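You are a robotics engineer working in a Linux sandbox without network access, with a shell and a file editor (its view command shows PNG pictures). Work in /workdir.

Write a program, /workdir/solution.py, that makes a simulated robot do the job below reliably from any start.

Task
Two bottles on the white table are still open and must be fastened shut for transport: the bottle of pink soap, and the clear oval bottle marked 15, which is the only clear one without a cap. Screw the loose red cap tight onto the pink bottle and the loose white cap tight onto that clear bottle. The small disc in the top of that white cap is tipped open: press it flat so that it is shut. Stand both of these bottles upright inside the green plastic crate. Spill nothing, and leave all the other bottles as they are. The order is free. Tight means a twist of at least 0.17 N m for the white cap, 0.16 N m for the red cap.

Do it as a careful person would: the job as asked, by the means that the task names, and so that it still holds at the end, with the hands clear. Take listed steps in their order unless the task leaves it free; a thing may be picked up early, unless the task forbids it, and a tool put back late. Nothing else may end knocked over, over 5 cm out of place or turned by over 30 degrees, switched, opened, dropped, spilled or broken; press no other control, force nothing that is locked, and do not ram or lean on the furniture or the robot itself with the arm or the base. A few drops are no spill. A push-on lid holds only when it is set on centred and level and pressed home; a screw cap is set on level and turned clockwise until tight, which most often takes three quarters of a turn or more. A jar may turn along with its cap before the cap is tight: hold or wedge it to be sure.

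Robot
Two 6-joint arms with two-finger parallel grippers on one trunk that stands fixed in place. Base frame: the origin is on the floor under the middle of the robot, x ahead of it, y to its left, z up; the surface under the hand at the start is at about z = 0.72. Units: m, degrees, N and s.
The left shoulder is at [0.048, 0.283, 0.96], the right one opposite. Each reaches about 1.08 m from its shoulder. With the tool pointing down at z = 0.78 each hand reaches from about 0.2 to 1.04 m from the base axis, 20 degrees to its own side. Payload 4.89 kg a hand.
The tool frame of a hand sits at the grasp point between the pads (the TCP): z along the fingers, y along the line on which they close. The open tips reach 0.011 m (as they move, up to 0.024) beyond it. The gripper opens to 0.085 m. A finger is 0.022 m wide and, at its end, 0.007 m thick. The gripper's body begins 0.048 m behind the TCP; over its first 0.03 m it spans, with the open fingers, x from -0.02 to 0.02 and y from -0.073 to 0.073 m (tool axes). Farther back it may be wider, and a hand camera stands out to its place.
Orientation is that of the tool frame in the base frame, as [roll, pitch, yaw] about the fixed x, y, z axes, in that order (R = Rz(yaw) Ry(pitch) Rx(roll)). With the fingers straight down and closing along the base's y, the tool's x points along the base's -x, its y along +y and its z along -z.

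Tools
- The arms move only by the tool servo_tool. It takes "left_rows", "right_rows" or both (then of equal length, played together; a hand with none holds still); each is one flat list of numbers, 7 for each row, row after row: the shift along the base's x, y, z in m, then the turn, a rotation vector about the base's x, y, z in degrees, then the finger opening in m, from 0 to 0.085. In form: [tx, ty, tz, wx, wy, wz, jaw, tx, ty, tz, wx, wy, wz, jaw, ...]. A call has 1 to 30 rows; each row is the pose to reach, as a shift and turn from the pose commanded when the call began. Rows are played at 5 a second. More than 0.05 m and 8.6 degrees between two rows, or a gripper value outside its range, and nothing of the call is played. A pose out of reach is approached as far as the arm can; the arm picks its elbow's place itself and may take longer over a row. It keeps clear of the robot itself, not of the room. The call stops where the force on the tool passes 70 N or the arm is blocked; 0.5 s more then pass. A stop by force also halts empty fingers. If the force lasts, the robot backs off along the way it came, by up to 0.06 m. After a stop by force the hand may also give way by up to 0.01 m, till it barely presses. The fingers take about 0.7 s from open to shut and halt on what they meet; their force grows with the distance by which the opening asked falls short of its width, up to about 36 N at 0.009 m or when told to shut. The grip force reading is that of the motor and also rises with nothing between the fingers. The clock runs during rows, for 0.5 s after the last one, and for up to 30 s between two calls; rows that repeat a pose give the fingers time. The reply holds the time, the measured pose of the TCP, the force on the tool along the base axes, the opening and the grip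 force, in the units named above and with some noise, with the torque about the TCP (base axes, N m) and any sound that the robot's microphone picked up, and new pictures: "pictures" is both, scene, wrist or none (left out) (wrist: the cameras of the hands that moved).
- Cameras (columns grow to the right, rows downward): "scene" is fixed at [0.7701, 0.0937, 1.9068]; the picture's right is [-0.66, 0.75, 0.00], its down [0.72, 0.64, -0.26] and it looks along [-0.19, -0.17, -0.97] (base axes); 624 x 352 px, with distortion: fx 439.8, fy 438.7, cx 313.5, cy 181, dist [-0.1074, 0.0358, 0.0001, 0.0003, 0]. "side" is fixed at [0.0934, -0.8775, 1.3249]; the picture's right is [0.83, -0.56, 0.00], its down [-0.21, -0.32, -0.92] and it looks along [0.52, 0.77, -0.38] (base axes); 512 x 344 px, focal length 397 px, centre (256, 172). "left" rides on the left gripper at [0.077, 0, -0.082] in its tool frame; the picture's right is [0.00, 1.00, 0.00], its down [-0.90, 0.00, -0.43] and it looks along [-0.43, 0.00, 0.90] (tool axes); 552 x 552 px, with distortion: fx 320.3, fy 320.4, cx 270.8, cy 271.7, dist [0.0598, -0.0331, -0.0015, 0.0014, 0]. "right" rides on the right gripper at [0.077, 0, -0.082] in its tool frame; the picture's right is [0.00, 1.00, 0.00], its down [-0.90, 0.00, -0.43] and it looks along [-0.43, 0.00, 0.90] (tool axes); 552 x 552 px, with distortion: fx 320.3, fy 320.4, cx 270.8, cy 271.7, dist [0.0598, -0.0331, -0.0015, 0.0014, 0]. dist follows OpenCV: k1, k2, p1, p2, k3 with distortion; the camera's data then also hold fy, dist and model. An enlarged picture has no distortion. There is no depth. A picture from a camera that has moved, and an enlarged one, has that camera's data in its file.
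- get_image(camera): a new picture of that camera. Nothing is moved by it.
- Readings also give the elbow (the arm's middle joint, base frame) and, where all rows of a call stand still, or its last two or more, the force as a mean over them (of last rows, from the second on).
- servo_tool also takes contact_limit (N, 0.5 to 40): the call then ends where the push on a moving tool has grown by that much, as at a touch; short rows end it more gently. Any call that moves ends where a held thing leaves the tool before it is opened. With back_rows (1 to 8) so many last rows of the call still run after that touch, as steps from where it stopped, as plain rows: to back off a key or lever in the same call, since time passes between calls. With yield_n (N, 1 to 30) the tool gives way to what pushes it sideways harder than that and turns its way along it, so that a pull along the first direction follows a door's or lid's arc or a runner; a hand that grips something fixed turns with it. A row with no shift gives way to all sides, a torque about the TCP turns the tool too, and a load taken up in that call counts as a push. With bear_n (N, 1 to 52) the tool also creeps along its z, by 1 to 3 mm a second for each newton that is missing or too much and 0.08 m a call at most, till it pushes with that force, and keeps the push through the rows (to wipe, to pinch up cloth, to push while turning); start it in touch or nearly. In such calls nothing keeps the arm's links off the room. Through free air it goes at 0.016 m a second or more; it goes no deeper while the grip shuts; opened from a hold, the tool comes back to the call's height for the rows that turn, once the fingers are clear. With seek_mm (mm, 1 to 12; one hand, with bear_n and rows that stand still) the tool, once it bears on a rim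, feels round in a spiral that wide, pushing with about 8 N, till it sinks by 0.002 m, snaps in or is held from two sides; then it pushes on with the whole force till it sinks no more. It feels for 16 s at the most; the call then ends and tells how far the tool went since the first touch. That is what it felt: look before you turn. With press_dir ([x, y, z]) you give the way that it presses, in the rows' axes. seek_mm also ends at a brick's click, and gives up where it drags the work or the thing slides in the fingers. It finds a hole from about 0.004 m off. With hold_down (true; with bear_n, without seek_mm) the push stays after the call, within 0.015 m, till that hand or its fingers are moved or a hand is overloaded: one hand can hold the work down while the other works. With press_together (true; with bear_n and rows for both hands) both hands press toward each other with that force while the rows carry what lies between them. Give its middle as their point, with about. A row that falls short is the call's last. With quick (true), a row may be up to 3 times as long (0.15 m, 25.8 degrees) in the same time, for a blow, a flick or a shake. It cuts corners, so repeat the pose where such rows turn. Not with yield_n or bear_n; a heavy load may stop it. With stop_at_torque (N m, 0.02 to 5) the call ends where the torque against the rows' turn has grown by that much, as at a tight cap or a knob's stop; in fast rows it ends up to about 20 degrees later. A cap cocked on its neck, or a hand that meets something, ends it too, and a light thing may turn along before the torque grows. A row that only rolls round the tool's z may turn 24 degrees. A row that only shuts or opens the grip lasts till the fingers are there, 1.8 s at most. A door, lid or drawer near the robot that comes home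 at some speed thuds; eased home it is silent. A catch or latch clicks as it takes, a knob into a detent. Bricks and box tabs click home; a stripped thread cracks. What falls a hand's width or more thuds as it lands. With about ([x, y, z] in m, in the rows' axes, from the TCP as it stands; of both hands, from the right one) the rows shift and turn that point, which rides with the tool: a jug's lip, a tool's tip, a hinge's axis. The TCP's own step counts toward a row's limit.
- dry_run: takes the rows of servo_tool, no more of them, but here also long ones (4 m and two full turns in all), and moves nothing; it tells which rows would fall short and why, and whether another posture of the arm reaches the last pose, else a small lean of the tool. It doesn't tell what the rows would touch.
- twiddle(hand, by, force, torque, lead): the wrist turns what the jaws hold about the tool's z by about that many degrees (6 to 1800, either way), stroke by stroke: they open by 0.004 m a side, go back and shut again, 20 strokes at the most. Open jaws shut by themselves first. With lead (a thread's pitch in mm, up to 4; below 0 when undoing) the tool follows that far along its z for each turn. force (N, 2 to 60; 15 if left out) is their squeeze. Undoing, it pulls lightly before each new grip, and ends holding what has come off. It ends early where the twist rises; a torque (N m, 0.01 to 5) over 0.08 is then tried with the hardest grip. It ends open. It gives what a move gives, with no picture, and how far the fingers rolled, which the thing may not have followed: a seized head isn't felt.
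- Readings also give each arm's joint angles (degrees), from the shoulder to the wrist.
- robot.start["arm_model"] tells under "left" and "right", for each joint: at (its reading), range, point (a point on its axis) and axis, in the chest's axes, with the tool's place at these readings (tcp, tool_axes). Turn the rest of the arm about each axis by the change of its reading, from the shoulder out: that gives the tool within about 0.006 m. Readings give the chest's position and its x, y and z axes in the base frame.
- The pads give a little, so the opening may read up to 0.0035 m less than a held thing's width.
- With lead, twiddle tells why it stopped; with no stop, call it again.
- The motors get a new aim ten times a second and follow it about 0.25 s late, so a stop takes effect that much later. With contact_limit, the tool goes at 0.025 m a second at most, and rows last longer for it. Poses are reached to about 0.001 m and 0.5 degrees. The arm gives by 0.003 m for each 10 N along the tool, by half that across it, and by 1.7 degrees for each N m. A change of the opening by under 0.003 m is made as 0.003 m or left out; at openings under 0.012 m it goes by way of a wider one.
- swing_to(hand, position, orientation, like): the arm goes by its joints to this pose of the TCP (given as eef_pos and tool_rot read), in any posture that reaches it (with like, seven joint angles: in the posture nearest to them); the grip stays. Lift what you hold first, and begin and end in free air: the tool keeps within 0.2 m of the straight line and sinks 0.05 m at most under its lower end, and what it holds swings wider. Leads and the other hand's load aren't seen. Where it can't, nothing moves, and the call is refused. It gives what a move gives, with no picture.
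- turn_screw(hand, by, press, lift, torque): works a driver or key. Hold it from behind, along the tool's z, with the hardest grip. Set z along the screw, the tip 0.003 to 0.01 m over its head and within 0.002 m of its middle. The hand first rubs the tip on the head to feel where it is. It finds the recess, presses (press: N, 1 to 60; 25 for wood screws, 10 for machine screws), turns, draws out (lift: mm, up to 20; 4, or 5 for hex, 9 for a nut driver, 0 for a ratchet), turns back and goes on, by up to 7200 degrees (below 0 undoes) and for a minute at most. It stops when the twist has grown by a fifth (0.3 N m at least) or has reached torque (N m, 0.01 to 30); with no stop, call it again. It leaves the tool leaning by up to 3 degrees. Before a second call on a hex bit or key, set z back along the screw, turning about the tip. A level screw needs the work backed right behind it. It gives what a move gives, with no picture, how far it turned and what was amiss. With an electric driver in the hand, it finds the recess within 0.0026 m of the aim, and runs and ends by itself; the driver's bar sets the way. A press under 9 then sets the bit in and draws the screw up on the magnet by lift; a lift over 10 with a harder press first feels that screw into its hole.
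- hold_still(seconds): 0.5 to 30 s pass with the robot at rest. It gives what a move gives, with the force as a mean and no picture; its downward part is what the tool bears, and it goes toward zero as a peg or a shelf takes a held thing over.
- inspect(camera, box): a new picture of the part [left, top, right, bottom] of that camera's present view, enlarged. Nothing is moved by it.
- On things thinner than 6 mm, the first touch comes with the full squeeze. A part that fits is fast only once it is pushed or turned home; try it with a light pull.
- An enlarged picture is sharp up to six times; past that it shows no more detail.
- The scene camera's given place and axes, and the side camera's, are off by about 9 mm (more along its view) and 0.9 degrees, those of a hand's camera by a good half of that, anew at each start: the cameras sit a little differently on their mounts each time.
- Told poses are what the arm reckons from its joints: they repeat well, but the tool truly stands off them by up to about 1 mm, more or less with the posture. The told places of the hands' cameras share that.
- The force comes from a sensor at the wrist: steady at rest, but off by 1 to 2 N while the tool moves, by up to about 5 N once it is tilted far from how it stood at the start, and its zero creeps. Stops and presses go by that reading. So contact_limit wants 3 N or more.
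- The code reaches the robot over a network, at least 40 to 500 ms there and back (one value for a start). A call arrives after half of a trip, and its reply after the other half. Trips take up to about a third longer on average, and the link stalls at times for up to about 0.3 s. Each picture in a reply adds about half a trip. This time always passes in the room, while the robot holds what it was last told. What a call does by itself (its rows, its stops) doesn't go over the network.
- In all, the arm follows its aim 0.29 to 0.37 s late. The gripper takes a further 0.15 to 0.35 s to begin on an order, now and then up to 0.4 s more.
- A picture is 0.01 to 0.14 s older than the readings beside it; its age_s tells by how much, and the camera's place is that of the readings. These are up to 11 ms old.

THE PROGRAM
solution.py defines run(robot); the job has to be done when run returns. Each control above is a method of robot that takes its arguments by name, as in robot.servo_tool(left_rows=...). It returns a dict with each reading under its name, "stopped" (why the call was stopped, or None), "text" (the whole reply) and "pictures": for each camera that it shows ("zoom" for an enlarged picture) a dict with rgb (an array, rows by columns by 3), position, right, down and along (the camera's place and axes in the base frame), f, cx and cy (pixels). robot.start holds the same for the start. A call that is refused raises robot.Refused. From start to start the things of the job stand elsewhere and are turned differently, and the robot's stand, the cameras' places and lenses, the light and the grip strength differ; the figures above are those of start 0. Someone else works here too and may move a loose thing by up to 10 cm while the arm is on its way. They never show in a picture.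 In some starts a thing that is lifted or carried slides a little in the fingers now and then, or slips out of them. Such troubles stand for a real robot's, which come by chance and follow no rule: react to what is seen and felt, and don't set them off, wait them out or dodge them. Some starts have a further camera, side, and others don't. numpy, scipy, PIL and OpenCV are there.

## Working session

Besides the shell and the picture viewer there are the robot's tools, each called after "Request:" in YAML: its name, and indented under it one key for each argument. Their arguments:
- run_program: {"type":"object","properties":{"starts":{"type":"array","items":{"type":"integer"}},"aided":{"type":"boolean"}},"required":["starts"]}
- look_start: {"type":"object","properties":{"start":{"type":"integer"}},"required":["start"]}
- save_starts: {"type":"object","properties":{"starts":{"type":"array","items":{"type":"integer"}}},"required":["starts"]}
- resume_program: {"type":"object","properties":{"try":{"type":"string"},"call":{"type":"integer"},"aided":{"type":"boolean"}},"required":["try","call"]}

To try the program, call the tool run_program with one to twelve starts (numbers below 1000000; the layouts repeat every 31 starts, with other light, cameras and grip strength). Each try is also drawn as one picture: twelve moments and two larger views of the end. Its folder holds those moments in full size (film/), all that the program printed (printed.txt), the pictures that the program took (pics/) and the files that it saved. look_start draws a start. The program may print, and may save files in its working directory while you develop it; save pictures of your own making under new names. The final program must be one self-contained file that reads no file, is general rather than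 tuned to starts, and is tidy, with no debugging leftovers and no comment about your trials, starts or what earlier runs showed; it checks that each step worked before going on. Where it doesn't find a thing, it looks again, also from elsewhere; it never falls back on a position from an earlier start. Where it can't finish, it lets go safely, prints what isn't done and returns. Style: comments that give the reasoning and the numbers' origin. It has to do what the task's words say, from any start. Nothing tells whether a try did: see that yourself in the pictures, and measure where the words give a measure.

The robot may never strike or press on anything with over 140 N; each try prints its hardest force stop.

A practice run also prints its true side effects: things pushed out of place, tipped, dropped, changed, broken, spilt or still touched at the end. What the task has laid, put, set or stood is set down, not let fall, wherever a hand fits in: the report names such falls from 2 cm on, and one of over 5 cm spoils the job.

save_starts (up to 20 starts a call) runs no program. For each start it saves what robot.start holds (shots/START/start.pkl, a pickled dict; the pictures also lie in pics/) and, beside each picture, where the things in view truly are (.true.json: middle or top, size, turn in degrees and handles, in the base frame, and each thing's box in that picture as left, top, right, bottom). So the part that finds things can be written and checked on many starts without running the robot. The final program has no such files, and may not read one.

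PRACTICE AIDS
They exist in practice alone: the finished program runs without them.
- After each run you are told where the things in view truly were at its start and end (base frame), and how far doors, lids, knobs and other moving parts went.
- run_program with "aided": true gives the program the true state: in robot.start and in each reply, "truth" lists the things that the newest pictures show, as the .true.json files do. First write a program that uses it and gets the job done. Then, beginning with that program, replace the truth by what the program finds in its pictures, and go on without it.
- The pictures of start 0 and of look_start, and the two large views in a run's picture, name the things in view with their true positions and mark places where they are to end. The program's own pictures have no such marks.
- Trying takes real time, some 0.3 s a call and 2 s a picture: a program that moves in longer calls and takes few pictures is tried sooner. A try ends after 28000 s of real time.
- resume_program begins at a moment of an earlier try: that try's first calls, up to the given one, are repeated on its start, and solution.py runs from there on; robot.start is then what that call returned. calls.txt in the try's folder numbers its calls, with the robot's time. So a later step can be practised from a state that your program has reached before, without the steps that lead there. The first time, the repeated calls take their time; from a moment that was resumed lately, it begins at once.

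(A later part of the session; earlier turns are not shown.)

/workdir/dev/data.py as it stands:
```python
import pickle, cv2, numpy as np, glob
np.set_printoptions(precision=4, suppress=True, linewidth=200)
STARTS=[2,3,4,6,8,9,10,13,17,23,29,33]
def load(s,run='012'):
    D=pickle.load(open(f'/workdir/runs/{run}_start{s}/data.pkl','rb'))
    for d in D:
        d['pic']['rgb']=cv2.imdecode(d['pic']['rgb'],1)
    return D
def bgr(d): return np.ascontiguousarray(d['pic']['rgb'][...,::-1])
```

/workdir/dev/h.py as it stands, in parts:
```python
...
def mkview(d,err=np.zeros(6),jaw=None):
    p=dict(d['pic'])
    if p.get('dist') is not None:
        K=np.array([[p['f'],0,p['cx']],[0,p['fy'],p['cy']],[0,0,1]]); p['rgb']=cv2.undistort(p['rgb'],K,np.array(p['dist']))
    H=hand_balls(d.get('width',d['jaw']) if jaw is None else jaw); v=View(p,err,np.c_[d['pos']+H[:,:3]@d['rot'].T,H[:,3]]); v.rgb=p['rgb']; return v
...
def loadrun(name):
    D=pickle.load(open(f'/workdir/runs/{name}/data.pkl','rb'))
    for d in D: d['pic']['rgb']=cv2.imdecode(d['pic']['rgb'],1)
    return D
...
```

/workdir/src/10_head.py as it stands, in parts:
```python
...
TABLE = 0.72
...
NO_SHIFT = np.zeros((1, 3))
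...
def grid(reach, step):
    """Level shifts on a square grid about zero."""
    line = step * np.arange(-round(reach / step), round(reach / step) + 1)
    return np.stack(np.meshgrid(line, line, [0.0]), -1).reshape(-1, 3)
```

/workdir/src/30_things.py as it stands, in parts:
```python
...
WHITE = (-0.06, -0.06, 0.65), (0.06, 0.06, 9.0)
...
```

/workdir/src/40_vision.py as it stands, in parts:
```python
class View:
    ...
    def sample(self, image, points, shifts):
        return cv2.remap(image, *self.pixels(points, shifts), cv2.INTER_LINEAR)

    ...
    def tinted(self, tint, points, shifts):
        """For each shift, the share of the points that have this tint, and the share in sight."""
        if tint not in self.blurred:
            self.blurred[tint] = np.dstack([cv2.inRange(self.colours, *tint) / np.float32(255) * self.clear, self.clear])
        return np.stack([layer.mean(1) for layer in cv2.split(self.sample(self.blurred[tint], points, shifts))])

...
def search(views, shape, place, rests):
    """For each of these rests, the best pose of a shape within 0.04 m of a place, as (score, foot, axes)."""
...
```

```bash
cd /workdir; cat src/50_job.py
```

```text
def cap_grip(thing, yaw, tilt=0.0):
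    """The pose that grips an upright cap, loose or on its bottle, by its upper seven tenths."""
    lean = np.radians(tilt)
    pads = thing.anchor + (0.008 * np.cos(lean) + 0.011 * abs(np.sin(lean)) - 0.7 * thing.head.height) * UP
    return backed(pose(pads, yaw, tilt), tip_reach(2 * thing.head.long) - 0.008)


def body_grip(foot, yaw):
    """The pose that holds a bottle at half its height, from the side and 30 degrees from above."""
    return pose(foot + 0.075 * UP - 0.006 * heading(yaw), yaw, 60.0)


def turning_grips(arm, thing):
    """Grips on a fallen thing, as (pose, tilt after the turn, width): first those from which the
    hand can tilt it upright, then those from which it can at least be laid flat."""
    shape, axis, facing = thing.shape, thing.frame[:, 2], arm.facing(thing.middle)
    lean = np.degrees(np.arccos(np.clip(axis[2], -1, 1)))
    ways = [bearing(axis)] if lean < 170 else facing + np.arange(0, 360, 20)
    holds = [(thing.middle, shape.long)]
    if lean < 50 and isinstance(thing, Bottle):  # held by its cap, a bottle that lies flatter would swing down
        holds.insert(0, (thing.middle + (shape.height - thing.head.height) / 2 * axis, thing.head.long))
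    for turn, height_after in ((lean, shape.height / 2), (lean - 90, shape.short)):
        tilts = sorted((tilt for tilt in np.arange(-60, 61, 7.5) if abs(tilt + turn) < 61), key=lambda tilt: abs(tilt + turn / 2))
        for (point, radius), tilt, way, sense in product(holds, tilts, ways, (1, -1)):
            # The tips go a little past the middle, and stay 3 mm off the table before and after the turn.
            depth, leans = min(0.01, radius / 3), np.radians([tilt, tilt + turn])
            rise = 0.003 + depth * np.cos(leans) + 0.011 * np.abs(np.sin(leans)) - [-np.min(shape.skin @ thing.frame[2]) + shape.height / 2 * axis[2], height_after]
            up_after = np.cos(np.radians(turn)) * UP + np.sin(np.radians(turn)) * heading(way)
            pads = pose(point + np.maximum(rise, 0) @ [UP, up_after], wrap(way + 90 - 90 * sense, facing), sense * tilt)
            yield backed(pads, tip_reach(2 * radius) - depth), sense * (tilt + turn), 2 * radius


def way_in(grip):
    """The poses through which a hand comes to a grip."""
    ready = drawn_out(grip)
    return [*np.linspace(at_height(ready, SAFE), ready, 4), *np.linspace(ready, grip, 9)]


class Planner:
    """Chooses grips and spots that leave room round hands, forearms and loads."""

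    def __init__(self, scene):
        self.scene = scene

    def room_for(self, arm, poses, jaw, but):
        hand = hand_balls(jaw)
        return min(self.scene.room(arm.balls(where, hand), but) for where in poses)

    def roomiest(self, arm, thing, grips, jaw):
        """The first of these grips that leaves 0.008 m of room, else the roomiest; with its room."""
        found = []
        for grip in grips:
            found.append((self.room_for(arm, way_in(grip), jaw, thing), grip))
            if found[-1][0] >= 0.008:
                break
        return best(found)

    def pick(self, arm, cap):
        """The least tilted grip on a loose cap."""
        options = product((0, 10, -10, 20, -20, 30, -30), sorted(range(-160, 161, 10), key=abs))
        return self.roomiest(arm, cap, (cap_grip(cap, arm.facing(cap.foot) + turn, tilt) for tilt, turn in options), 0.05)

    def grip_near(self, arm, bottle, turn):
        """A grip on a bottle's cap, as near as may be to this turn from the wrist's mid roll."""
        turns = sorted(np.arange(-70.0, 71.0, 10.0), key=lambda other: abs(other - turn))
        return self.roomiest(arm, bottle, (cap_grip(bottle, arm.facing(bottle.foot) + other) for other in turns), 0.05)

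    def station(self, bottle, left, right):
        """A spot where the left hand can hold the bottle while the right one turns the cap, and the left's yaw."""
        middle = np.array([0.52, 0.22, TABLE])  # both arms reach all within 0.14 m of this point with ease
        spots = [foot for foot in [bottle.foot, *(middle + grid(0.14, 0.02))] if apart(foot, middle) <= 0.141]
        options = sorted(product(spots, (-90.0, -75.0, -105.0, -60.0, -120.0)),
                         key=lambda option: apart(option[0], bottle.foot) + 0.5 * apart(option[0], middle) + 0.0005 * abs(option[1] + 90))
        for foot, yaw in options:
            cap = shifted(cap_grip(bottle, right.facing(foot)), foot - bottle.foot)
            if (self.scene.elbow_room(foot, bottle) > 0.028 and self.room_for(left, way_in(body_grip(foot, yaw)), 0.085, bottle) > 0.015
                    and self.room_for(right, [*way_in(cap), at_height(cap, OVER_RIM)], 0.085, bottle) > 0.015):
                return foot, yaw
        raise Trouble(f"there is no free spot to hold the {bottle.name} at")

    def berth(self, arm, load, yaw):
        """The hand's pose for a spot in one half of the crate, well clear of the walls and the other bottle."""
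        crate, bottle = self.scene.crate, load.thing
        spots = [(np.hypot(abs(along) - 0.07, across), self.scene.ground(crate.foot + crate.frame @ [along, across, 0]))
                 for along in np.arange(-0.13, 0.131, 0.02) for across in np.arange(-0.08, 0.081, 0.02)]
        for _, foot in sorted(spots, key=lambda spot: spot[0] + 0.05 * apart(spot[1], arm.shoulder)):
            goal = load.hand(foot, yaw, 0.0)
            if self.scene.room(load.balls(goal), bottle) > 0.035 and self.room_for(arm, [goal, at_height(goal, OVER_RIM)], 0.05, bottle) > 0.015:
                return goal
        raise Trouble("no free spot in the crate is in reach")

    def height(self, load, start, goal):
        """The least height at which hand and load get from over one pose to over the other."""
        hand = hand_balls(2 * load.thing.shape.long)
        wanted = min(0.022, self.scene.room(load.balls(start), load.thing) - 0.003)
        for z in np.arange(max(start[2], goal[2]) + 0.025, 1.15, 0.015):
            way = np.linspace(at_height(start, z), at_height(goal, z), 25)
            balls = np.vstack([load.balls(where) for where in way])
            if (self.scene.room(balls, load.thing) > wanted and balls[:, 2].min() > TABLE + 0.018
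                    and min(self.scene.room(load.arm.balls(where, hand), load.thing) for where in way) > 0.003):
                return z
        raise Trouble(f"there is no way to carry the {load.thing.name}")

    def turn(self, arm, thing):
        """A grip on a fallen thing, a goal for it on open table, and the width that is gripped."""
        rooms = [(self.scene.elbow_room(spot, thing), spot) for spot in np.array([0.54, 0.16, TABLE]) + grid(0.18, 0.03)]
        rooms.sort(key=lambda entry: apart(entry[1], thing.middle) - 4 * min(entry[0], 0.1))
        spots = [spot for room, spot in rooms if room > 0.028]
        for grip, tilt, width in turning_grips(arm, thing):
            jaw, load = min(0.085, width + 0.02), Load(arm, thing, grip)
            if self.room_for(arm, way_in(grip), jaw, None) > 0.002:
                # A thing that can't be tilted where it lies is swung round, to come at it from another side.
                swings = [swing for swing in range(-330, 331, 30) if abs(swing) >= 90 or abs(tilt - grip[4]) > 10]
                for spot, turn in product(spots[:20], sorted(swings, key=abs)):
                    goal = load.resting(spot, grip[3] + turn, tilt)
                    if self.room_for(arm, [goal], jaw, thing) > 0.012 and self.room_for(arm, way_in(goal), jaw, thing) > 0.012:
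                        return grip, goal, width
        raise Trouble(f"there is no room to stand the {thing.name} up")


class Job:
    """The steps of the job. Each checks its outcome and raises Trouble where that is amiss."""

    def __init__(self, robot):
        link = Link(robot)
        self.left, self.right = Arm(link, "left"), Arm(link, "right")
        self.scene = Scene()
        self.eyes, self.plan = Eyes(self.scene, self.left, self.right), Planner(self.scene)
        self.load = None

    def close_on(self, arm, thing, grip, width):
        """Go the last way to a grip, feeling for anything in the way, and shut the fingers."""
        arm.move(backed(grip, 0.03), 0.02)
        if arm.move(grip, 0.005, contact_limit=6):
            raise Trouble(f"the fingers met something on their way to the {thing.name}")
        found = arm.grip(0.0)
        if not width - 0.009 < found < width + 0.003:
            raise Trouble(f"the fingers read {found:.4f} m on the {thing.name}, not {width:.4f}")

    def take_cap(self, arm, thing, yaw, tilt=0.0):
        """Come down along the fingers on a cap, loose or on its bottle, look from close by, and grip it."""
        arm.grip(0.05)
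        if not isinstance(thing, Bottle):
            arm.travel(drawn_out(cap_grip(thing, yaw, tilt)))
            self.eyes.look_round(arm, thing)
            self.eyes.glance(arm, thing)
            arm.move(backed(cap_grip(thing, yaw, tilt), 0.05), 0.03)
        else:
            arm.travel(backed(cap_grip(thing, yaw), 0.06))
        self.eyes.glance(arm, thing)
        self.close_on(arm, thing, cap_grip(thing, yaw, tilt), 2 * thing.head.long)

    def lift_bottle(self, arm, bottle, turn):
        """Take a bottle by its cap; its weight, about 2 N or more, shows that the thread holds."""
        room, grip = self.plan.grip_near(arm, bottle, turn)
        if room < -0.002:
            raise Trouble(f"there is no room to grip the {bottle.name}")
        arm.travel(at_height(grip, SAFE))
        empty = arm.weigh()
        self.take_cap(arm, bottle, grip[3])
        self.load = Load(arm, bottle, arm.where)
        arm.move(shifted(arm.where, 0.008 * UP), 0.004)
        weight = empty - arm.weigh()
        say("weight", bottle.name, round(weight, 2))
        if weight < 0.8:
            bottle.reach(CAPPED)
            raise Trouble(f"the {bottle.name} did not come up with its cap")

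    def carry(self, goal):
        """Bring the load over this pose of the hand, no higher than it has to be."""
        arm = self.load.arm
        z = self.plan.height(self.load, arm.where, goal)
        arm.move(at_height(arm.where, z), 0.025)
        arm.move(at_height(goal, z), 0.025)

    def set_down(self, goal):
        """Lower the load till it is felt to stand, and let go. It may have slid some way down the fingers."""
        load, arm = self.load, self.load.arm
        arm.move(shifted(goal, 0.02 * UP), 0.025)
        touched = arm.move(shifted(goal, -0.01 * UP), 0.003, contact_limit=4)
        say("touch down", touched, ((arm.where - goal)[:3] * 1000).round(1))
        load.thing.put(*load.placed(arm.where), 0.004)
        load.thing.settle(self.scene.ground(load.thing.middle))
        self.load = None
        arm.let_go()
        if not touched:
            raise Trouble(f"the {load.thing.name} was not felt to touch down")

    def put_cap_on(self, bottle):
        arm, cap = self.left, bottle.cap
        room, grip = self.plan.pick(arm, cap)
        say("pick", cap.name, grip, "room", round(room, 4))
        if room < 0.001:
            raise Trouble(f"there is no room to grip the {cap.name}")
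        self.right.park()
        self.take_cap(arm, cap, *grip[3:])
        load = self.load = Load(arm, cap, arm.where)
        arm.move(drawn_out(load.home), 0.025)
        # With the same roll as at the pick, what error the camera has left is the same for cap and neck.
        yaw, tilt = grip[3] - arm.facing(grip) + arm.facing(bottle.foot), grip[4]
        arm.travel(pose([*bottle.foot[:2], SAFE], yaw), 0.03)
        self.eyes.glance(arm, bottle, load=load)
        arm.move(load.hand(bottle.anchor + 0.025 * UP, yaw, tilt), 0.02)
        self.eyes.follow_slide(load)
        bottle.reach(CAPPED)
        # The cap has about 1 mm of play. Where it lands on the neck's rim, it is lifted and tried next to that.
        neck = bottle.foot + bottle.bare.height * UP
        for aside in [np.zeros(3)] + [radius * heading(yaw + turn) for radius in (0.0012, 0.0024) for turn in (0, 180, 60, 240, 120, 300)]:
            onto = load.hand(neck + aside, yaw, tilt)
            for height in (0.006, 0.003):  # the second step takes up what the first one missed
                arm.move(shifted(onto, height * UP), 0.01)
            arm.move(shifted(onto, -0.02 * UP), 0.002, contact_limit=4)
            depth = onto[2] - arm.where[2]
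            say("set on depth", round(depth * 1000, 1), "aside", aside * 1000)
            if depth > 0.006:
                break
            arm.move(shifted(arm.where, 0.008 * UP), 0.01)
        if not 0.006 < depth < 0.018:
            bottle.reach(OPEN)
            raise Trouble(f"the {cap.name} went {depth:.4f} m over the neck")
        self.load, bottle.doubt = None, 0.002
        arm.let_go()

    def run_down(self, bottle):
        """Turn the cap down, under a light push, till the bottle turns with it: the thread is one turn long."""
        arm = self.left
        self.right.park()
        for _ in range(2):
            self.take_cap(arm, bottle, arm.facing(bottle.foot) + 150.0)
            before = arm.where
            arm.roll(-300.0, bear_n=8)
            say("run down", ((arm.where - before)[:3] * 1000).round(1), arm.read("torque"))
            arm.let_go()
            bottle.reach(THREADED)
            self.eyes.refind_turned(arm, bottle)

    def bring_to_station(self, bottle):
        """Stand the bottle where both hands reach it; tell the yaw at which the left one can hold it there."""
        arm = self.left
        self.right.park()
        foot, yaw = self.plan.station(bottle, self.left, self.right)
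        # The oval bottle is held by its broad faces.
        turn = wrap(2 * (yaw - bearing(bottle.frame[:, 0]))) / 2 if bottle.shape.long > bottle.shape.short else 0.0
        say("station", foot, yaw, turn)
        if apart(foot, bottle.foot) > 0.005 or abs(turn) > 8.0:
            self.lift_bottle(arm, bottle, -turn / 2)
            goal = self.load.hand(foot, arm.where[3] + turn, 0.0)
            self.carry(goal)
            self.set_down(goal)
        return yaw

    def hold(self, bottle):
        """Grip the bottle's body with the left hand."""
        arm, yaw = self.left, self.bring_to_station(bottle)
        arm.travel(pose([*bottle.foot[:2], SAFE], yaw))
        self.eyes.look_round(arm, bottle)
        self.eyes.glance(arm, bottle)
        arm.grip(0.085)
        ready = drawn_out(body_grip(bottle.foot, yaw))
        arm.travel(pose([*ready[:2], SAFE], yaw))
        arm.move(at_height(ready, SAFE))
        arm.move(ready, 0.03)
        self.eyes.glance(arm, bottle)
        self.close_on(arm, bottle, body_grip(bottle.foot, yaw), 2 * bottle.shape.short)
        bottle.doubt = 0.004

    def tighten(self, bottle):
        """Turn the cap in small steps, reading the twist at rest, till it is twice what is asked."""
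        arm, twist = self.right, 0.0
        for _ in range(3):
            self.take_cap(arm, bottle, arm.facing(bottle.foot) + 60.0)
            start, slack, twists = arm.where[3], arm.read("torque")[2], [0.0] * 3
            while twists[-1] < 2 * bottle.twist and start - arm.where[3] < 180.0:
                arm.roll(-8.0 if twists[-1] < 0.1 else -3.0, 4.0)
                twists.append(arm.read("torque")[2] - slack)
                if min(twists[-3:]) > 1.4 * bottle.twist:  # a weak grip slips on the cap before that
                    break
            twist = min(twists[-2:]) if twists[-1] < 2 * bottle.twist else twists[-1]
            say("twist", np.round(twists[3:], 2), "after", round(arm.where[3] - start, 1), arm.read("force"), arm.read("grasp_force"))
            arm.let_go()
            bottle.doubt = 0.002
            if twist > 1.4 * bottle.twist:
                return bottle.reach(TIGHT)
        raise Trouble(f"the {bottle.cap.name} reached only {twist:.2f} N m")

    def shut_disc(self, bottle):
        """Press the disc with the shut finger tips till they bear on the cap's rim, twice and crosswise."""
        arm = self.right
        for _ in range(3):
            arm.grip(0.0)
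            for turn in (-45.0, 45.0):
                flat = pose(bottle.anchor + tip_reach(0.0) * UP, arm.facing(bottle.foot) + turn)
                arm.travel(shifted(flat, 0.02 * UP), 0.02)
                if not arm.move(shifted(flat, -0.005 * UP), 0.003, contact_limit=4):
                    raise Trouble("the fingers did not meet the disc")
                first = arm.where[2]
                arm.play([STILL] * 6, bear_n=44)  # a disc may take up to 40 N
                say("press", round((first - flat[2]) * 1000, 1), round((arm.where[2] - flat[2]) * 1000, 1), arm.read("force"))
                arm.move(shifted(flat, 0.04 * UP), 0.01)
            arm.grip(0.05)
            if disc_is_flat(self.eyes.circle(arm, bottle), bottle):
                return
        raise Trouble("the disc does not stay shut")

    def fasten(self, bottle):
        self.hold(bottle)
        if not self.eyes.cameras[self.right].learnt:
            self.eyes.circle(self.right, bottle)
        if bottle.stage < TIGHT:
            self.tighten(bottle)
        if bottle.disc:
            self.shut_disc(bottle)
        bottle.reach(SHUT)
        self.left.let_go()
        bottle.doubt = 0.004
        self.left.park()

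    def put_in_crate(self, bottle):
        arm = self.right
        if not arm.reaches([*bottle.foot[:2], OVER_RIM]):
            self.bring_to_station(bottle)
        self.eyes.check_crate()
        self.lift_bottle(arm, bottle, 0.0)
        goal = self.plan.berth(arm, self.load, arm.where[3])
        self.carry(goal)
        # The rim and the other bottle's top are within 0.04 m under the load: feel the way past them.
        if arm.move(shifted(arm.where, -0.04 * UP), 0.005, contact_limit=5):
            raise Trouble(f"the {bottle.name} met something on its way into the crate")
        self.set_down(goal)
        self.eyes.glance(arm, bottle)
        bottle.reach(CRATED)

    def stand_up(self, thing):
        """Tilt a fallen thing upright, or a step towards it: a cap on its head needs two quarter turns."""
        arm = self.eyes.arm_for(thing)
        grip, goal, width = self.plan.turn(arm, thing)
        say("turn", thing.name, thing.frame[:, 2], grip, goal)
        arm.grip(min(0.085, width + 0.02))
        arm.travel(at_height(drawn_out(grip), SAFE))
        arm.move(drawn_out(grip), 0.03)
        before = thing.middle
        self.eyes.glance(arm, thing)
        self.close_on(arm, thing, shifted(grip, thing.middle - before), width)
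        self.load = Load(arm, thing, arm.where)
        self.carry(goal)
        self.set_down(goal)
        thing.doubt = 0.008
        arm.park()
        self.eyes.confirm(thing)

    def urgency(self, bottle):
        """Open bottles are capped first, so that nothing can spill; a hemmed-in cap waits till there is room."""
        if bottle.stage == OPEN:
            room, grip = self.plan.pick(self.left, bottle.cap)
            return 1.0 if room >= 0.008 and not grip[4] else 3.0 - min(room, 0.008) + 1e-4 * abs(grip[4])
        return 0.0 if bottle.stage == CAPPED else 2.5 - 0.1 * bottle.stage - 0.01 * bottle.disc

    def work(self):
        steps = {OPEN: self.put_cap_on, CAPPED: self.run_down, THREADED: self.fasten, TIGHT: self.fasten, SHUT: self.put_in_crate}
        for _ in range(14):  # four steps a bottle, and some to spare for what has fallen
            fallen = [thing for thing in self.scene.things if not thing.stands]
            waiting = [bottle for bottle in self.scene.bottles if bottle.stage != CRATED]
            if fallen:
                self.stand_up(fallen[0])
            elif waiting:
                bottle = min(waiting, key=self.urgency)
                steps[bottle.stage](bottle)
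        self.eyes.check_crate()
        for bottle in self.scene.bottles:  # the second bottle might have upset the first
            self.eyes.confirm(bottle)
            if bottle.stage != CRATED:
                raise Trouble(f"the {bottle.name} does not stand in the crate")
        self.make_safe()

    def make_safe(self):
        """Put back what a hand still holds, and take both hands clear."""
        load = self.load
        if load and load.arm.read("gripper_width") > 0.015:
            load.arm.move(shifted(load.arm.where, 0.02 * UP), 0.01)
            load.thing.put(*load.placed(load.home), 0.004)
            self.carry(load.home)
            self.set_down(load.home)
        elif load:
            load.thing.put(*load.placed(load.arm.where), 0.007)
        self.load = None
        for arm in (self.right, self.left):
            if arm.where[2] < SAFE - 0.01:
                arm.let_go()
            arm.park()


def run(robot):
    job = Job(robot)
    for _ in range(10):  # whatever goes wrong, the work goes on from a fresh look at the table
        try:
            job.make_safe()
            job.eyes.survey()
            job.work()
            print("Both bottles are shut and stand in the crate.")
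            return
        except Trouble as trouble:
            print(f"Starting over from a fresh look: {trouble}.")
            report(job, trouble)
    with suppress(Trouble):
        job.make_safe()
    left = ("put its cap on", "screw its cap down", "tighten its cap", "shut its disc", "stand it in the crate")
    for bottle in job.scene.bottles:
        steps = [step for stage, step in enumerate(left) if stage >= bottle.stage and (bottle.disc or stage != TIGHT)]
        print(f"Not done for the {bottle.name}: {', '.join(steps) or 'the last check that it stands in the crate'}.")
```

```bash
cd /workdir; cat dev/hooks.py dev/drop.py dev/sub.py; ls dev runs
```

```text
import pickle, time, traceback
np.set_printoptions(precision=4, suppress=True, linewidth=200)
LOG=[]; TRACE=[]; DATA=[]; TRUTH={}; NOW=[0]
def say(*a):
    LOG.append(f'{NOW[0]:6.1f} '+' '.join(str(round(x,3) if isinstance(x,float) else x) for x in a)); TRACE.append('### '+LOG[-1])
_call=Link.call
def _traced(self,control,**a):
    rep=_call(self,control,**a); NOW[0]=self.readings['t']
    for t in rep.get('truth') or []:
        if t['centre'][0]<0.85: TRUTH[t['name']]=t
    if control=='servo_tool':
        for side in ('left','right'):
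            if side+'_rows' in a:
                r=np.reshape(a[side+'_rows'],(-1,7)); o={k:v for k,v in a.items() if 'rows' not in k}
                extra=[l for l in rep['text'].split('\n') if not l.startswith(('left','right','chest','t:','ok'))]
                TRACE.append(f"#{len([x for x in TRACE if not x.startswith('###')])+1} {rep['t']} {side} n{len(r)} {r[-1].round(4).tolist()} {o} -> {rep[side+'_eef_pos']} {rep[side+'_tool_rot']} F{rep[side+'_force']} T{rep[side+'_torque']} w{rep[side+'_gripper_width']} {extra}")
    else: TRACE.append(f"#{len([x for x in TRACE if not x.startswith('###')])+1} {control} {a}")
    return rep
Link.call=_traced
_look=Camera.look
def _looked(self,*a,**k):
    import sys
    v=_look(self,*a,**k); arm=self.arm; p=arm.link.readings['pictures']['zoom']; f=sys._getframe(1); th=f.f_locals.get('thing') or f.f_locals.get('bottle') or getattr(f.f_locals.get('load'),'thing',None)
    DATA.append(dict(tag=f.f_code.co_name,by=f.f_back.f_code.co_name,side=arm.side,t=NOW[0],pos=arm.read('eef_pos'),rot=arm.rotation.as_matrix(),jaw=arm.jaw,width=arm.read('gripper_width'),err=self.state[:6].copy(),learnt=self.learnt,
        thing=th and dict(name=th.name,foot=th.foot,frame=th.frame,stage=getattr(th,'stage',None)),pic={**p,'rgb':cv2.imencode('.jpg',p['rgb'],[1,97,cv2.IMWRITE_JPEG_SAMPLING_FACTOR,cv2.IMWRITE_JPEG_SAMPLING_FACTOR_444])[1]},truth={k:dict(v) for k,v in TRUTH.items()}))
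    say('pic',len(DATA)-1,DATA[-1]['tag']) if DATA[-1]['tag']!='glance' else None
    return v
Camera.look=_looked
_cam=Camera.__init__
def _caminit(self,arm):
    if arm.side not in (arm.link.readings.get('pictures') or {}): arm.link.call('get_image',camera=arm.side)
    _cam(self,arm)
Camera.__init__=_caminit
def report(job,trouble):
    say('TROUBLE',trouble,job.left.where,job.right.where); print('   t',NOW[0],'pic',len(DATA),[f.name for f in traceback.extract_tb(trouble.__traceback__)][1:])
_run=run
def run(robot):
    try: _run(robot)
    except Exception as e:
        print(traceback.format_exc()[-900:])
    open('trace.txt','w').write('\n'.join(TRACE)); open('log.txt','w').write('\n'.join(LOG)); pickle.dump(DATA,open('data.pkl','wb'))
    print('t',NOW[0],'cpu',round(time.process_time()),'pics',len(DATA))


# forced drops: the jaws open unknown to the program, in the middle of a call
_play = Arm.play
DROPS = []
def _dropping(self, rows, **options):
    import sys
    f = sys._getframe(1); names = []
    while f: names.append(f); f = f.f_back
    job = next((f.f_locals['self'] for f in names if isinstance(f.f_locals.get('self'), Job)), None)
    if job and job.load and job.load.arm is self and DROPS:
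        name, step, height, frac = DROPS[0]
        z = job.load.balls(self.where)[:, 2].min() - TABLE; z1 = z + rows[-1][2]
        if job.load.thing.name == name and step in [f.f_code.co_name for f in names] and len(rows) > 1 and (z1 > height if frac is None else np.hypot(*rows[-1][:2]) > 0.03):
            k = max(1, int(len(rows) * frac)) if frac else max(1, int(np.ceil(len(rows) * (height - z) / (z1 - z))))
            DROPS.pop(0); say('FORCED DROP', name, k, len(rows))
            k0 = max(0, k - 2)
            flat = [float(n) for i, row in enumerate(rows) for n in (*row, self.jaw if i < k0 else 0.06)]
            self.link.call('servo_tool', **{self.side + '_rows': flat})
            self.link.call('servo_tool', **{self.side + '_rows': [0.] * 7 * 2})
            raise Trouble('forced drop')
    return _play(self, rows, **options)
Arm.play = _dropping
_run0 = _run
def _run(robot):
    rng = np.random.default_rng(int(1e4 * sum(np.abs(robot.start['left_eef_pos'])) + 1e6 * abs(robot.start['right_eef_pos'][2]) + robot.start['pictures']['left']['rgb'].sum() % 1000))
    b = rng.choice(['pink bottle', 'oval bottle']); c = rng.choice(['red cap', 'white cap'])
    DROPS.append((c, 'put_cap_on', rng.uniform(0.06, 0.18), None) if rng.random() < 0.7 else (c, 'put_cap_on', 0, rng.uniform(0.3, 0.9)))
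    DROPS.append((b, 'put_in_crate', rng.uniform(0.08, 0.18), None) if rng.random() < 0.55 else (b, 'put_in_crate', 0, rng.uniform(0.3, 1.0)))
    if rng.random() < 0.5: DROPS.pop(0)
    print(DROPS); _run0(robot)
def sub(f,a,b,n=1):
    f='/workdir/src/'+f+'.py'; s=open(f).read(); assert s.count(a)>=1,(f,a); open(f,'w').write(s.replace(a,b) if n==0 else s.replace(a,b,n))
dev:
aided_eyes.py
b6.txt
b9.txt
bench1.py
bench2.py
collect.py
data.py
drop.py
e1.py
e2.py
e3.py
e4.py
e5.py
e6.py
e7.py
flip.py
h.py
hooks.py
kin.py
lib.py
m1.png
m2.png
m_oval.png
m_pink.png
m_red.png
m_white.png
mkresume.py
mont.py
mounts.pkl
resume.py
sub.py
summ.py
t1.py
t10.py
t11.py
t12.py
t13.py
t14.py
t15.py
t16.py
t17.py
t18.py
t19.py
t2.py
t20.py
t21.py
t22.py
t23.py
t24.py
t3.py
t4.py
t5.py
t6.py
t7.py
t8.py
t9.py
trace.py
v1.py
vis.py
x1.py

runs:
003_start1
004_start1
005_start1
006_start0
007_start0
008_start1
009_start1
010_start1
011_start1
012_start10
012_start13
012_start17
012_start2
012_start23
012_start29
012_start3
012_start33
012_start4
012_start6
012_start8
012_start9
013_start1
013_start2
014_start1
014_start2
014_start23
015_start1
016_start100
016_start101
016_start102
016_start103
016_start104
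016_start105
016_start106
016_start107
016_start108
016_start109
016_start110
016_start23
017_start111
017_start112
018_start113
018_start114
018_start115
018_start116
018_start117
018_start118
018_start119
018_start120
018_start121
018_start122
018_start123
018_start124
019_start114
019_start118
019_start119
019_start124
020_start117
021_start117
022_start0
022_start1
022_start10
022_start11
022_start14
022_start16
022_start17
022_start3
022_start4
022_start5
022_start7
022_start8
```

```bash
cd /workdir; grep -h "circle" runs/018*/log.txt runs/019*/log.txt runs/022*/log.txt | head -3; python3 - <<'E'
import glob,re,collections
d=collections.defaultdict(list)
for f in glob.glob('/workdir/runs/0[12][0-9]*/log.txt'):
    if f<'/workdir/runs/018': continue
    name=None
    for l in open(f):
        m=re.search(r'(glance \w+|candidate) (\w+ \w+)',l)
        if m: name=m.group(2)
        m=re.search(r'circle ([\d.]+)',l)
        if m: d[name].append(float(m.group(1)))
import numpy as np
for k,v in d.items(): print(k,len(v),np.round(sorted(v),2)[:14], np.median(v))
E
cat dev/h.py dev/t14.py | head -60
```

```text
  30.8 circle 0.8926678
  38.7 circle 0.9852666
  51.0 circle 0.64898235
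pink bottle 133 [0.47 0.5  0.5  0.5  0.51 0.51 0.52 0.53 0.54 0.54 0.57 0.57 0.57 0.57] 0.7317019
red cap 55 [0.15 0.16 0.16 0.16 0.17 0.48 0.5  0.5  0.5  0.51 0.51 0.51 0.51 0.53] 0.93345886
oval bottle 142 [0.19 0.37 0.39 0.41 0.41 0.42 0.43 0.43 0.43 0.43 0.43 0.43 0.44 0.44] 0.550407035
white cap 88 [0.03 0.13 0.15 0.18 0.18 0.18 0.19 0.19 0.21 0.21 0.23 0.23 0.25 0.26] 0.75787357
import sys,time; sys.path.insert(0,'/workdir/dev')
from data import *; from mont import montage
import os
for f in ('10_head','20_arm','30_things','40_vision'): exec(compile(open(f'/workdir/src/{f}.py').read(),f,'exec'))
def mkview(d,err=np.zeros(6),jaw=None):
    p=dict(d['pic'])
    if p.get('dist') is not None:
        K=np.array([[p['f'],0,p['cx']],[0,p['fy'],p['cy']],[0,0,1]]); p['rgb']=cv2.undistort(p['rgb'],K,np.array(p['dist']))
    H=hand_balls(d.get('width',d['jaw']) if jaw is None else jaw); v=View(p,err,np.c_[d['pos']+H[:,:3]@d['rot'].T,H[:,3]]); v.rgb=p['rgb']; return v
def draw(v,shape,foot,frame=np.eye(3),im=None,col=(0,255,0),n=90):
    if im is None: im=np.ascontiguousarray(v.rgb[...,::-1]).copy(); im[v.clear==0]=(im[v.clear==0]*0.7+[60,0,0]).astype(np.uint8)
    X,_=shape.outline((v.eye-foot)@frame,n)
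    for p in np.squeeze(v.pixels(foot+X@frame.T,np.zeros((1,3)))).T: cv2.circle(im,(int(p[0]*16),int(p[1]*16)),16,col,-1,cv2.LINE_AA,4)
    return im
def tfoot(t): return np.array([*t['centre'][:2],t.get('foot_top_z',[0.72])[0]])
SH={'red cap':RED_CAP,'white cap':WHITE_CAP,'pink soap bottle':PINK_BOTTLE,'oil bottle':OVAL_BOTTLE}
def loadrun(name):
    D=pickle.load(open(f'/workdir/runs/{name}/data.pkl','rb'))
    for d in D: d['pic']['rgb']=cv2.imdecode(d['pic']['rgb'],1)
    return D
TN={'pink bottle':'pink soap bottle','oval bottle':'oil bottle','red cap':'red cap','white cap':'white cap'}
def shape_of(th):
    S=Scene()
    for b in S.bottles:
        if b.name==th['name']: return b.shape_at(th['stage'])
        if b.cap.name==th['name']: return b.cap.shape
from h import *
D=loadrun(sys.argv[1]); idx=eval(sys.argv[2]); ims=[]
for i in idx:
    d=D[i]; v=mkview(d,d['err']); im=np.ascontiguousarray(v.rgb[...,::-1])
    if d['thing'] and d['thing']['foot'] is not None:
        im=draw(v,shape_of(d['thing']),d['thing']['foot'],d['thing']['frame'])
        print(i,d['tag'],d['thing']['name'],d['truth'].get(TN[d['thing']['name']]))
    im=cv2.resize(im,(500,500)); cv2.putText(im,f"{i} {d['tag']}",(5,20),0,0.6,(0,0,255),2); ims.append(im)
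while len(ims)%4: ims.append(ims[0]*0)
cv2.imwrite('m1.png',np.vstack([np.hstack(ims[k:k+4]) for k in range(0,len(ims),4)]))
```

```bash
cd /workdir/dev; cat > t25.py <<'E'
from h import *
import glob
runs=sorted(os.path.basename(p) for p in glob.glob('/workdir/runs/01[678]*')+glob.glob('/workdir/runs/022*'))
places=[np.array([x, y, TABLE]) for x in np.arange(0.28, 0.82, 0.084) for y in np.arange(-0.63, 0.64, 0.084)]
ims=[]
for r in runs:
    try: D=loadrun(r)
    except Exception as e: continue
    ov=[d for d in D[:4]]
    err=next((d['err'] for d in D if d['learnt'] and d['side']=='left'),np.zeros(6))
    V=[mkview(d,err) for d in ov]
    P=np.mean(places,0)+grid(0.6,0.01)
    a=sum(v.tinted(WHITE,NO_SHIFT,P)[0] for v in V)>=0.5
    b=sum(v.tinted(WHITE,NO_SHIFT,P)[0]*(np.ptp(v.sample(v.colours,grid(0.006,0.006),P)[...,2],axis=1)<0.12) for v in V)>=0.5
    n=121
    im=np.zeros((n,n,3),np.uint8); im[a.reshape(n,n)]=(0,0,255); im[b.reshape(n,n)]=255
    im=cv2.resize(im[30:115,20:95],None,fx=2.5,fy=2.5,interpolation=0); cv2.putText(im,r,(2,12),0,0.4,(0,255,0),1); ims.append(im)
while len(ims)%10: ims.append(ims[0]*0)
cv2.imwrite('m1.png',np.vstack([np.hstack(ims[k:k+10]) for k in range(0,len(ims),10)]))
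E
time python3 t25.py
```

```text
Traceback (most recent call last):
  File "/workdir/dev/t25.py", line 10, in <module>
    err=next((d['err'] for d in D if d['learnt'] and d['side']=='left'),np.zeros(6))
  File "/workdir/dev/t25.py", line 10, in <genexpr>
    err=next((d['err'] for d in D if d['learnt'] and d['side']=='left'),np.zeros(6))
                                     ~^^^^^^^^^^
KeyError: 'learnt'

real	0m0.508s
user	0m0.607s
sys	0m0.049s
```

View /workdir/dev/m1.png

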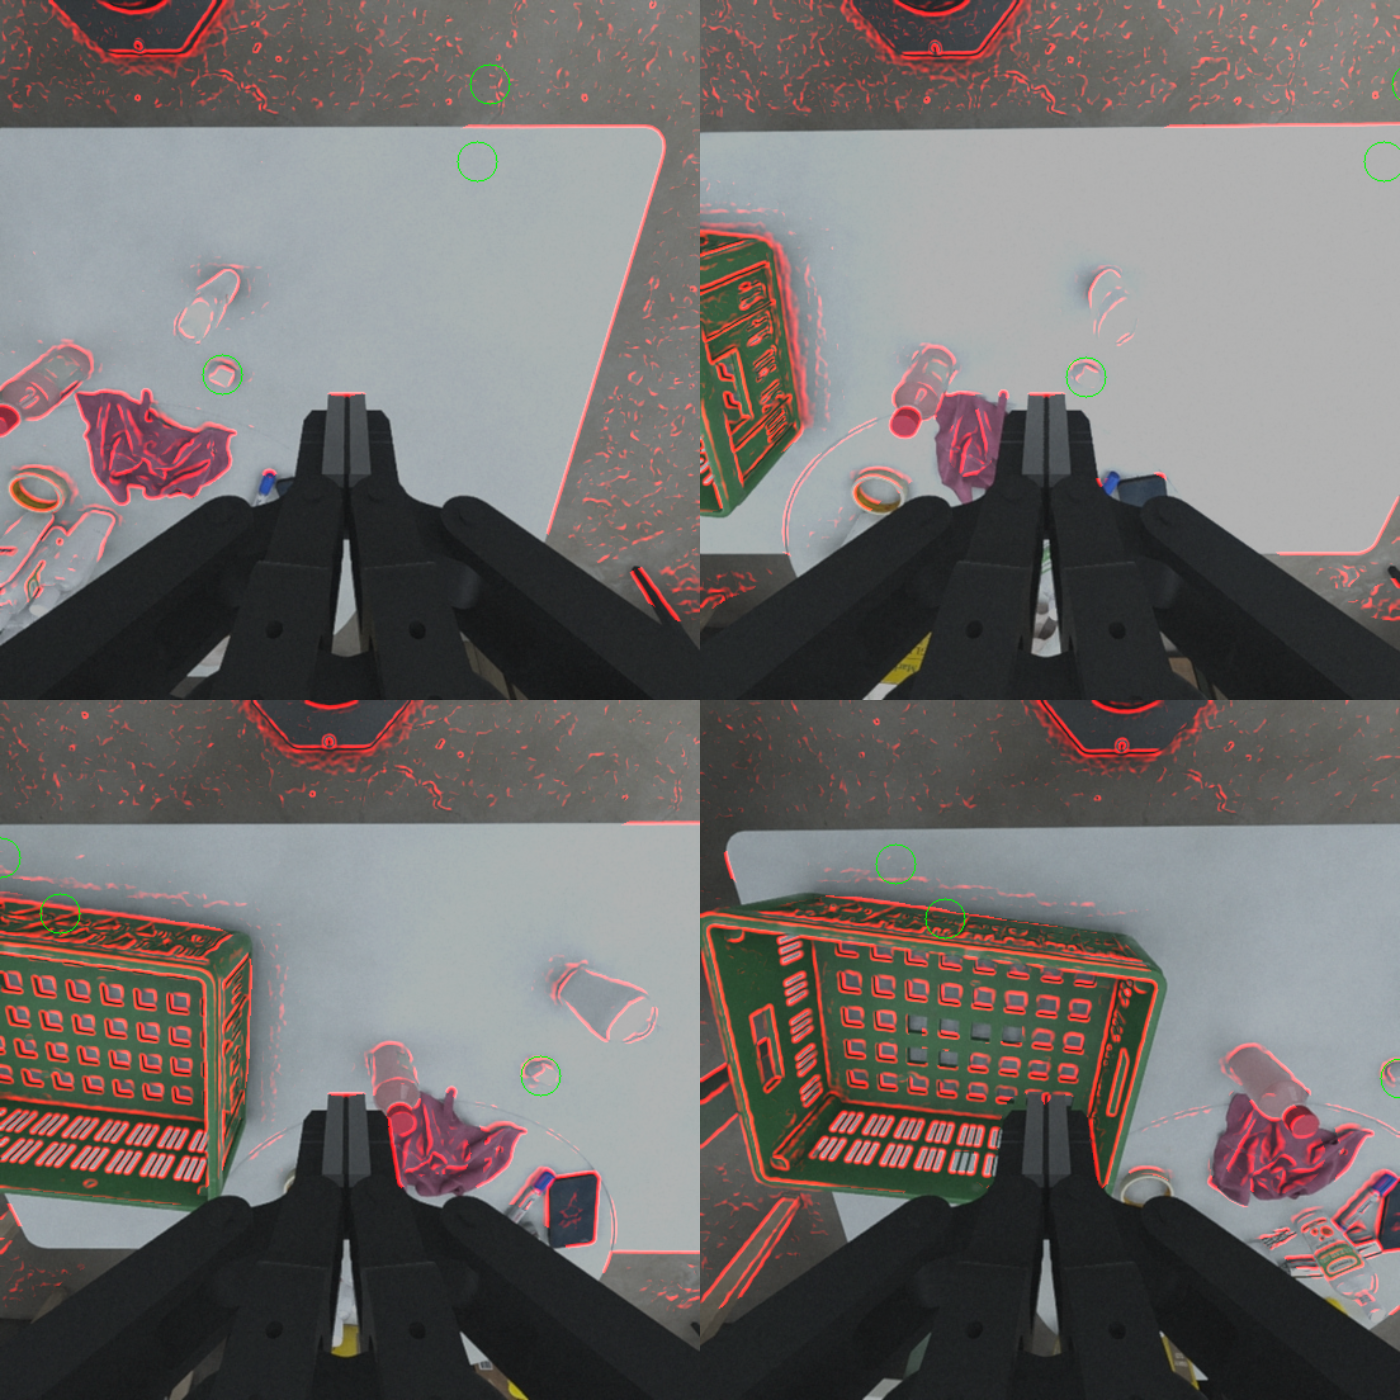

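```bash
cd /workdir/dev; sed -i "s/if d\['learnt'\] and d\['side'\]=='left'),np.zeros(6))/if d.get('learnt') and d['side']=='left'),np.zeros(6))/" t25.py; time python3 t25.py
```

```text
real	0m16.141s
user	0m15.581s
sys	0m0.692s
```

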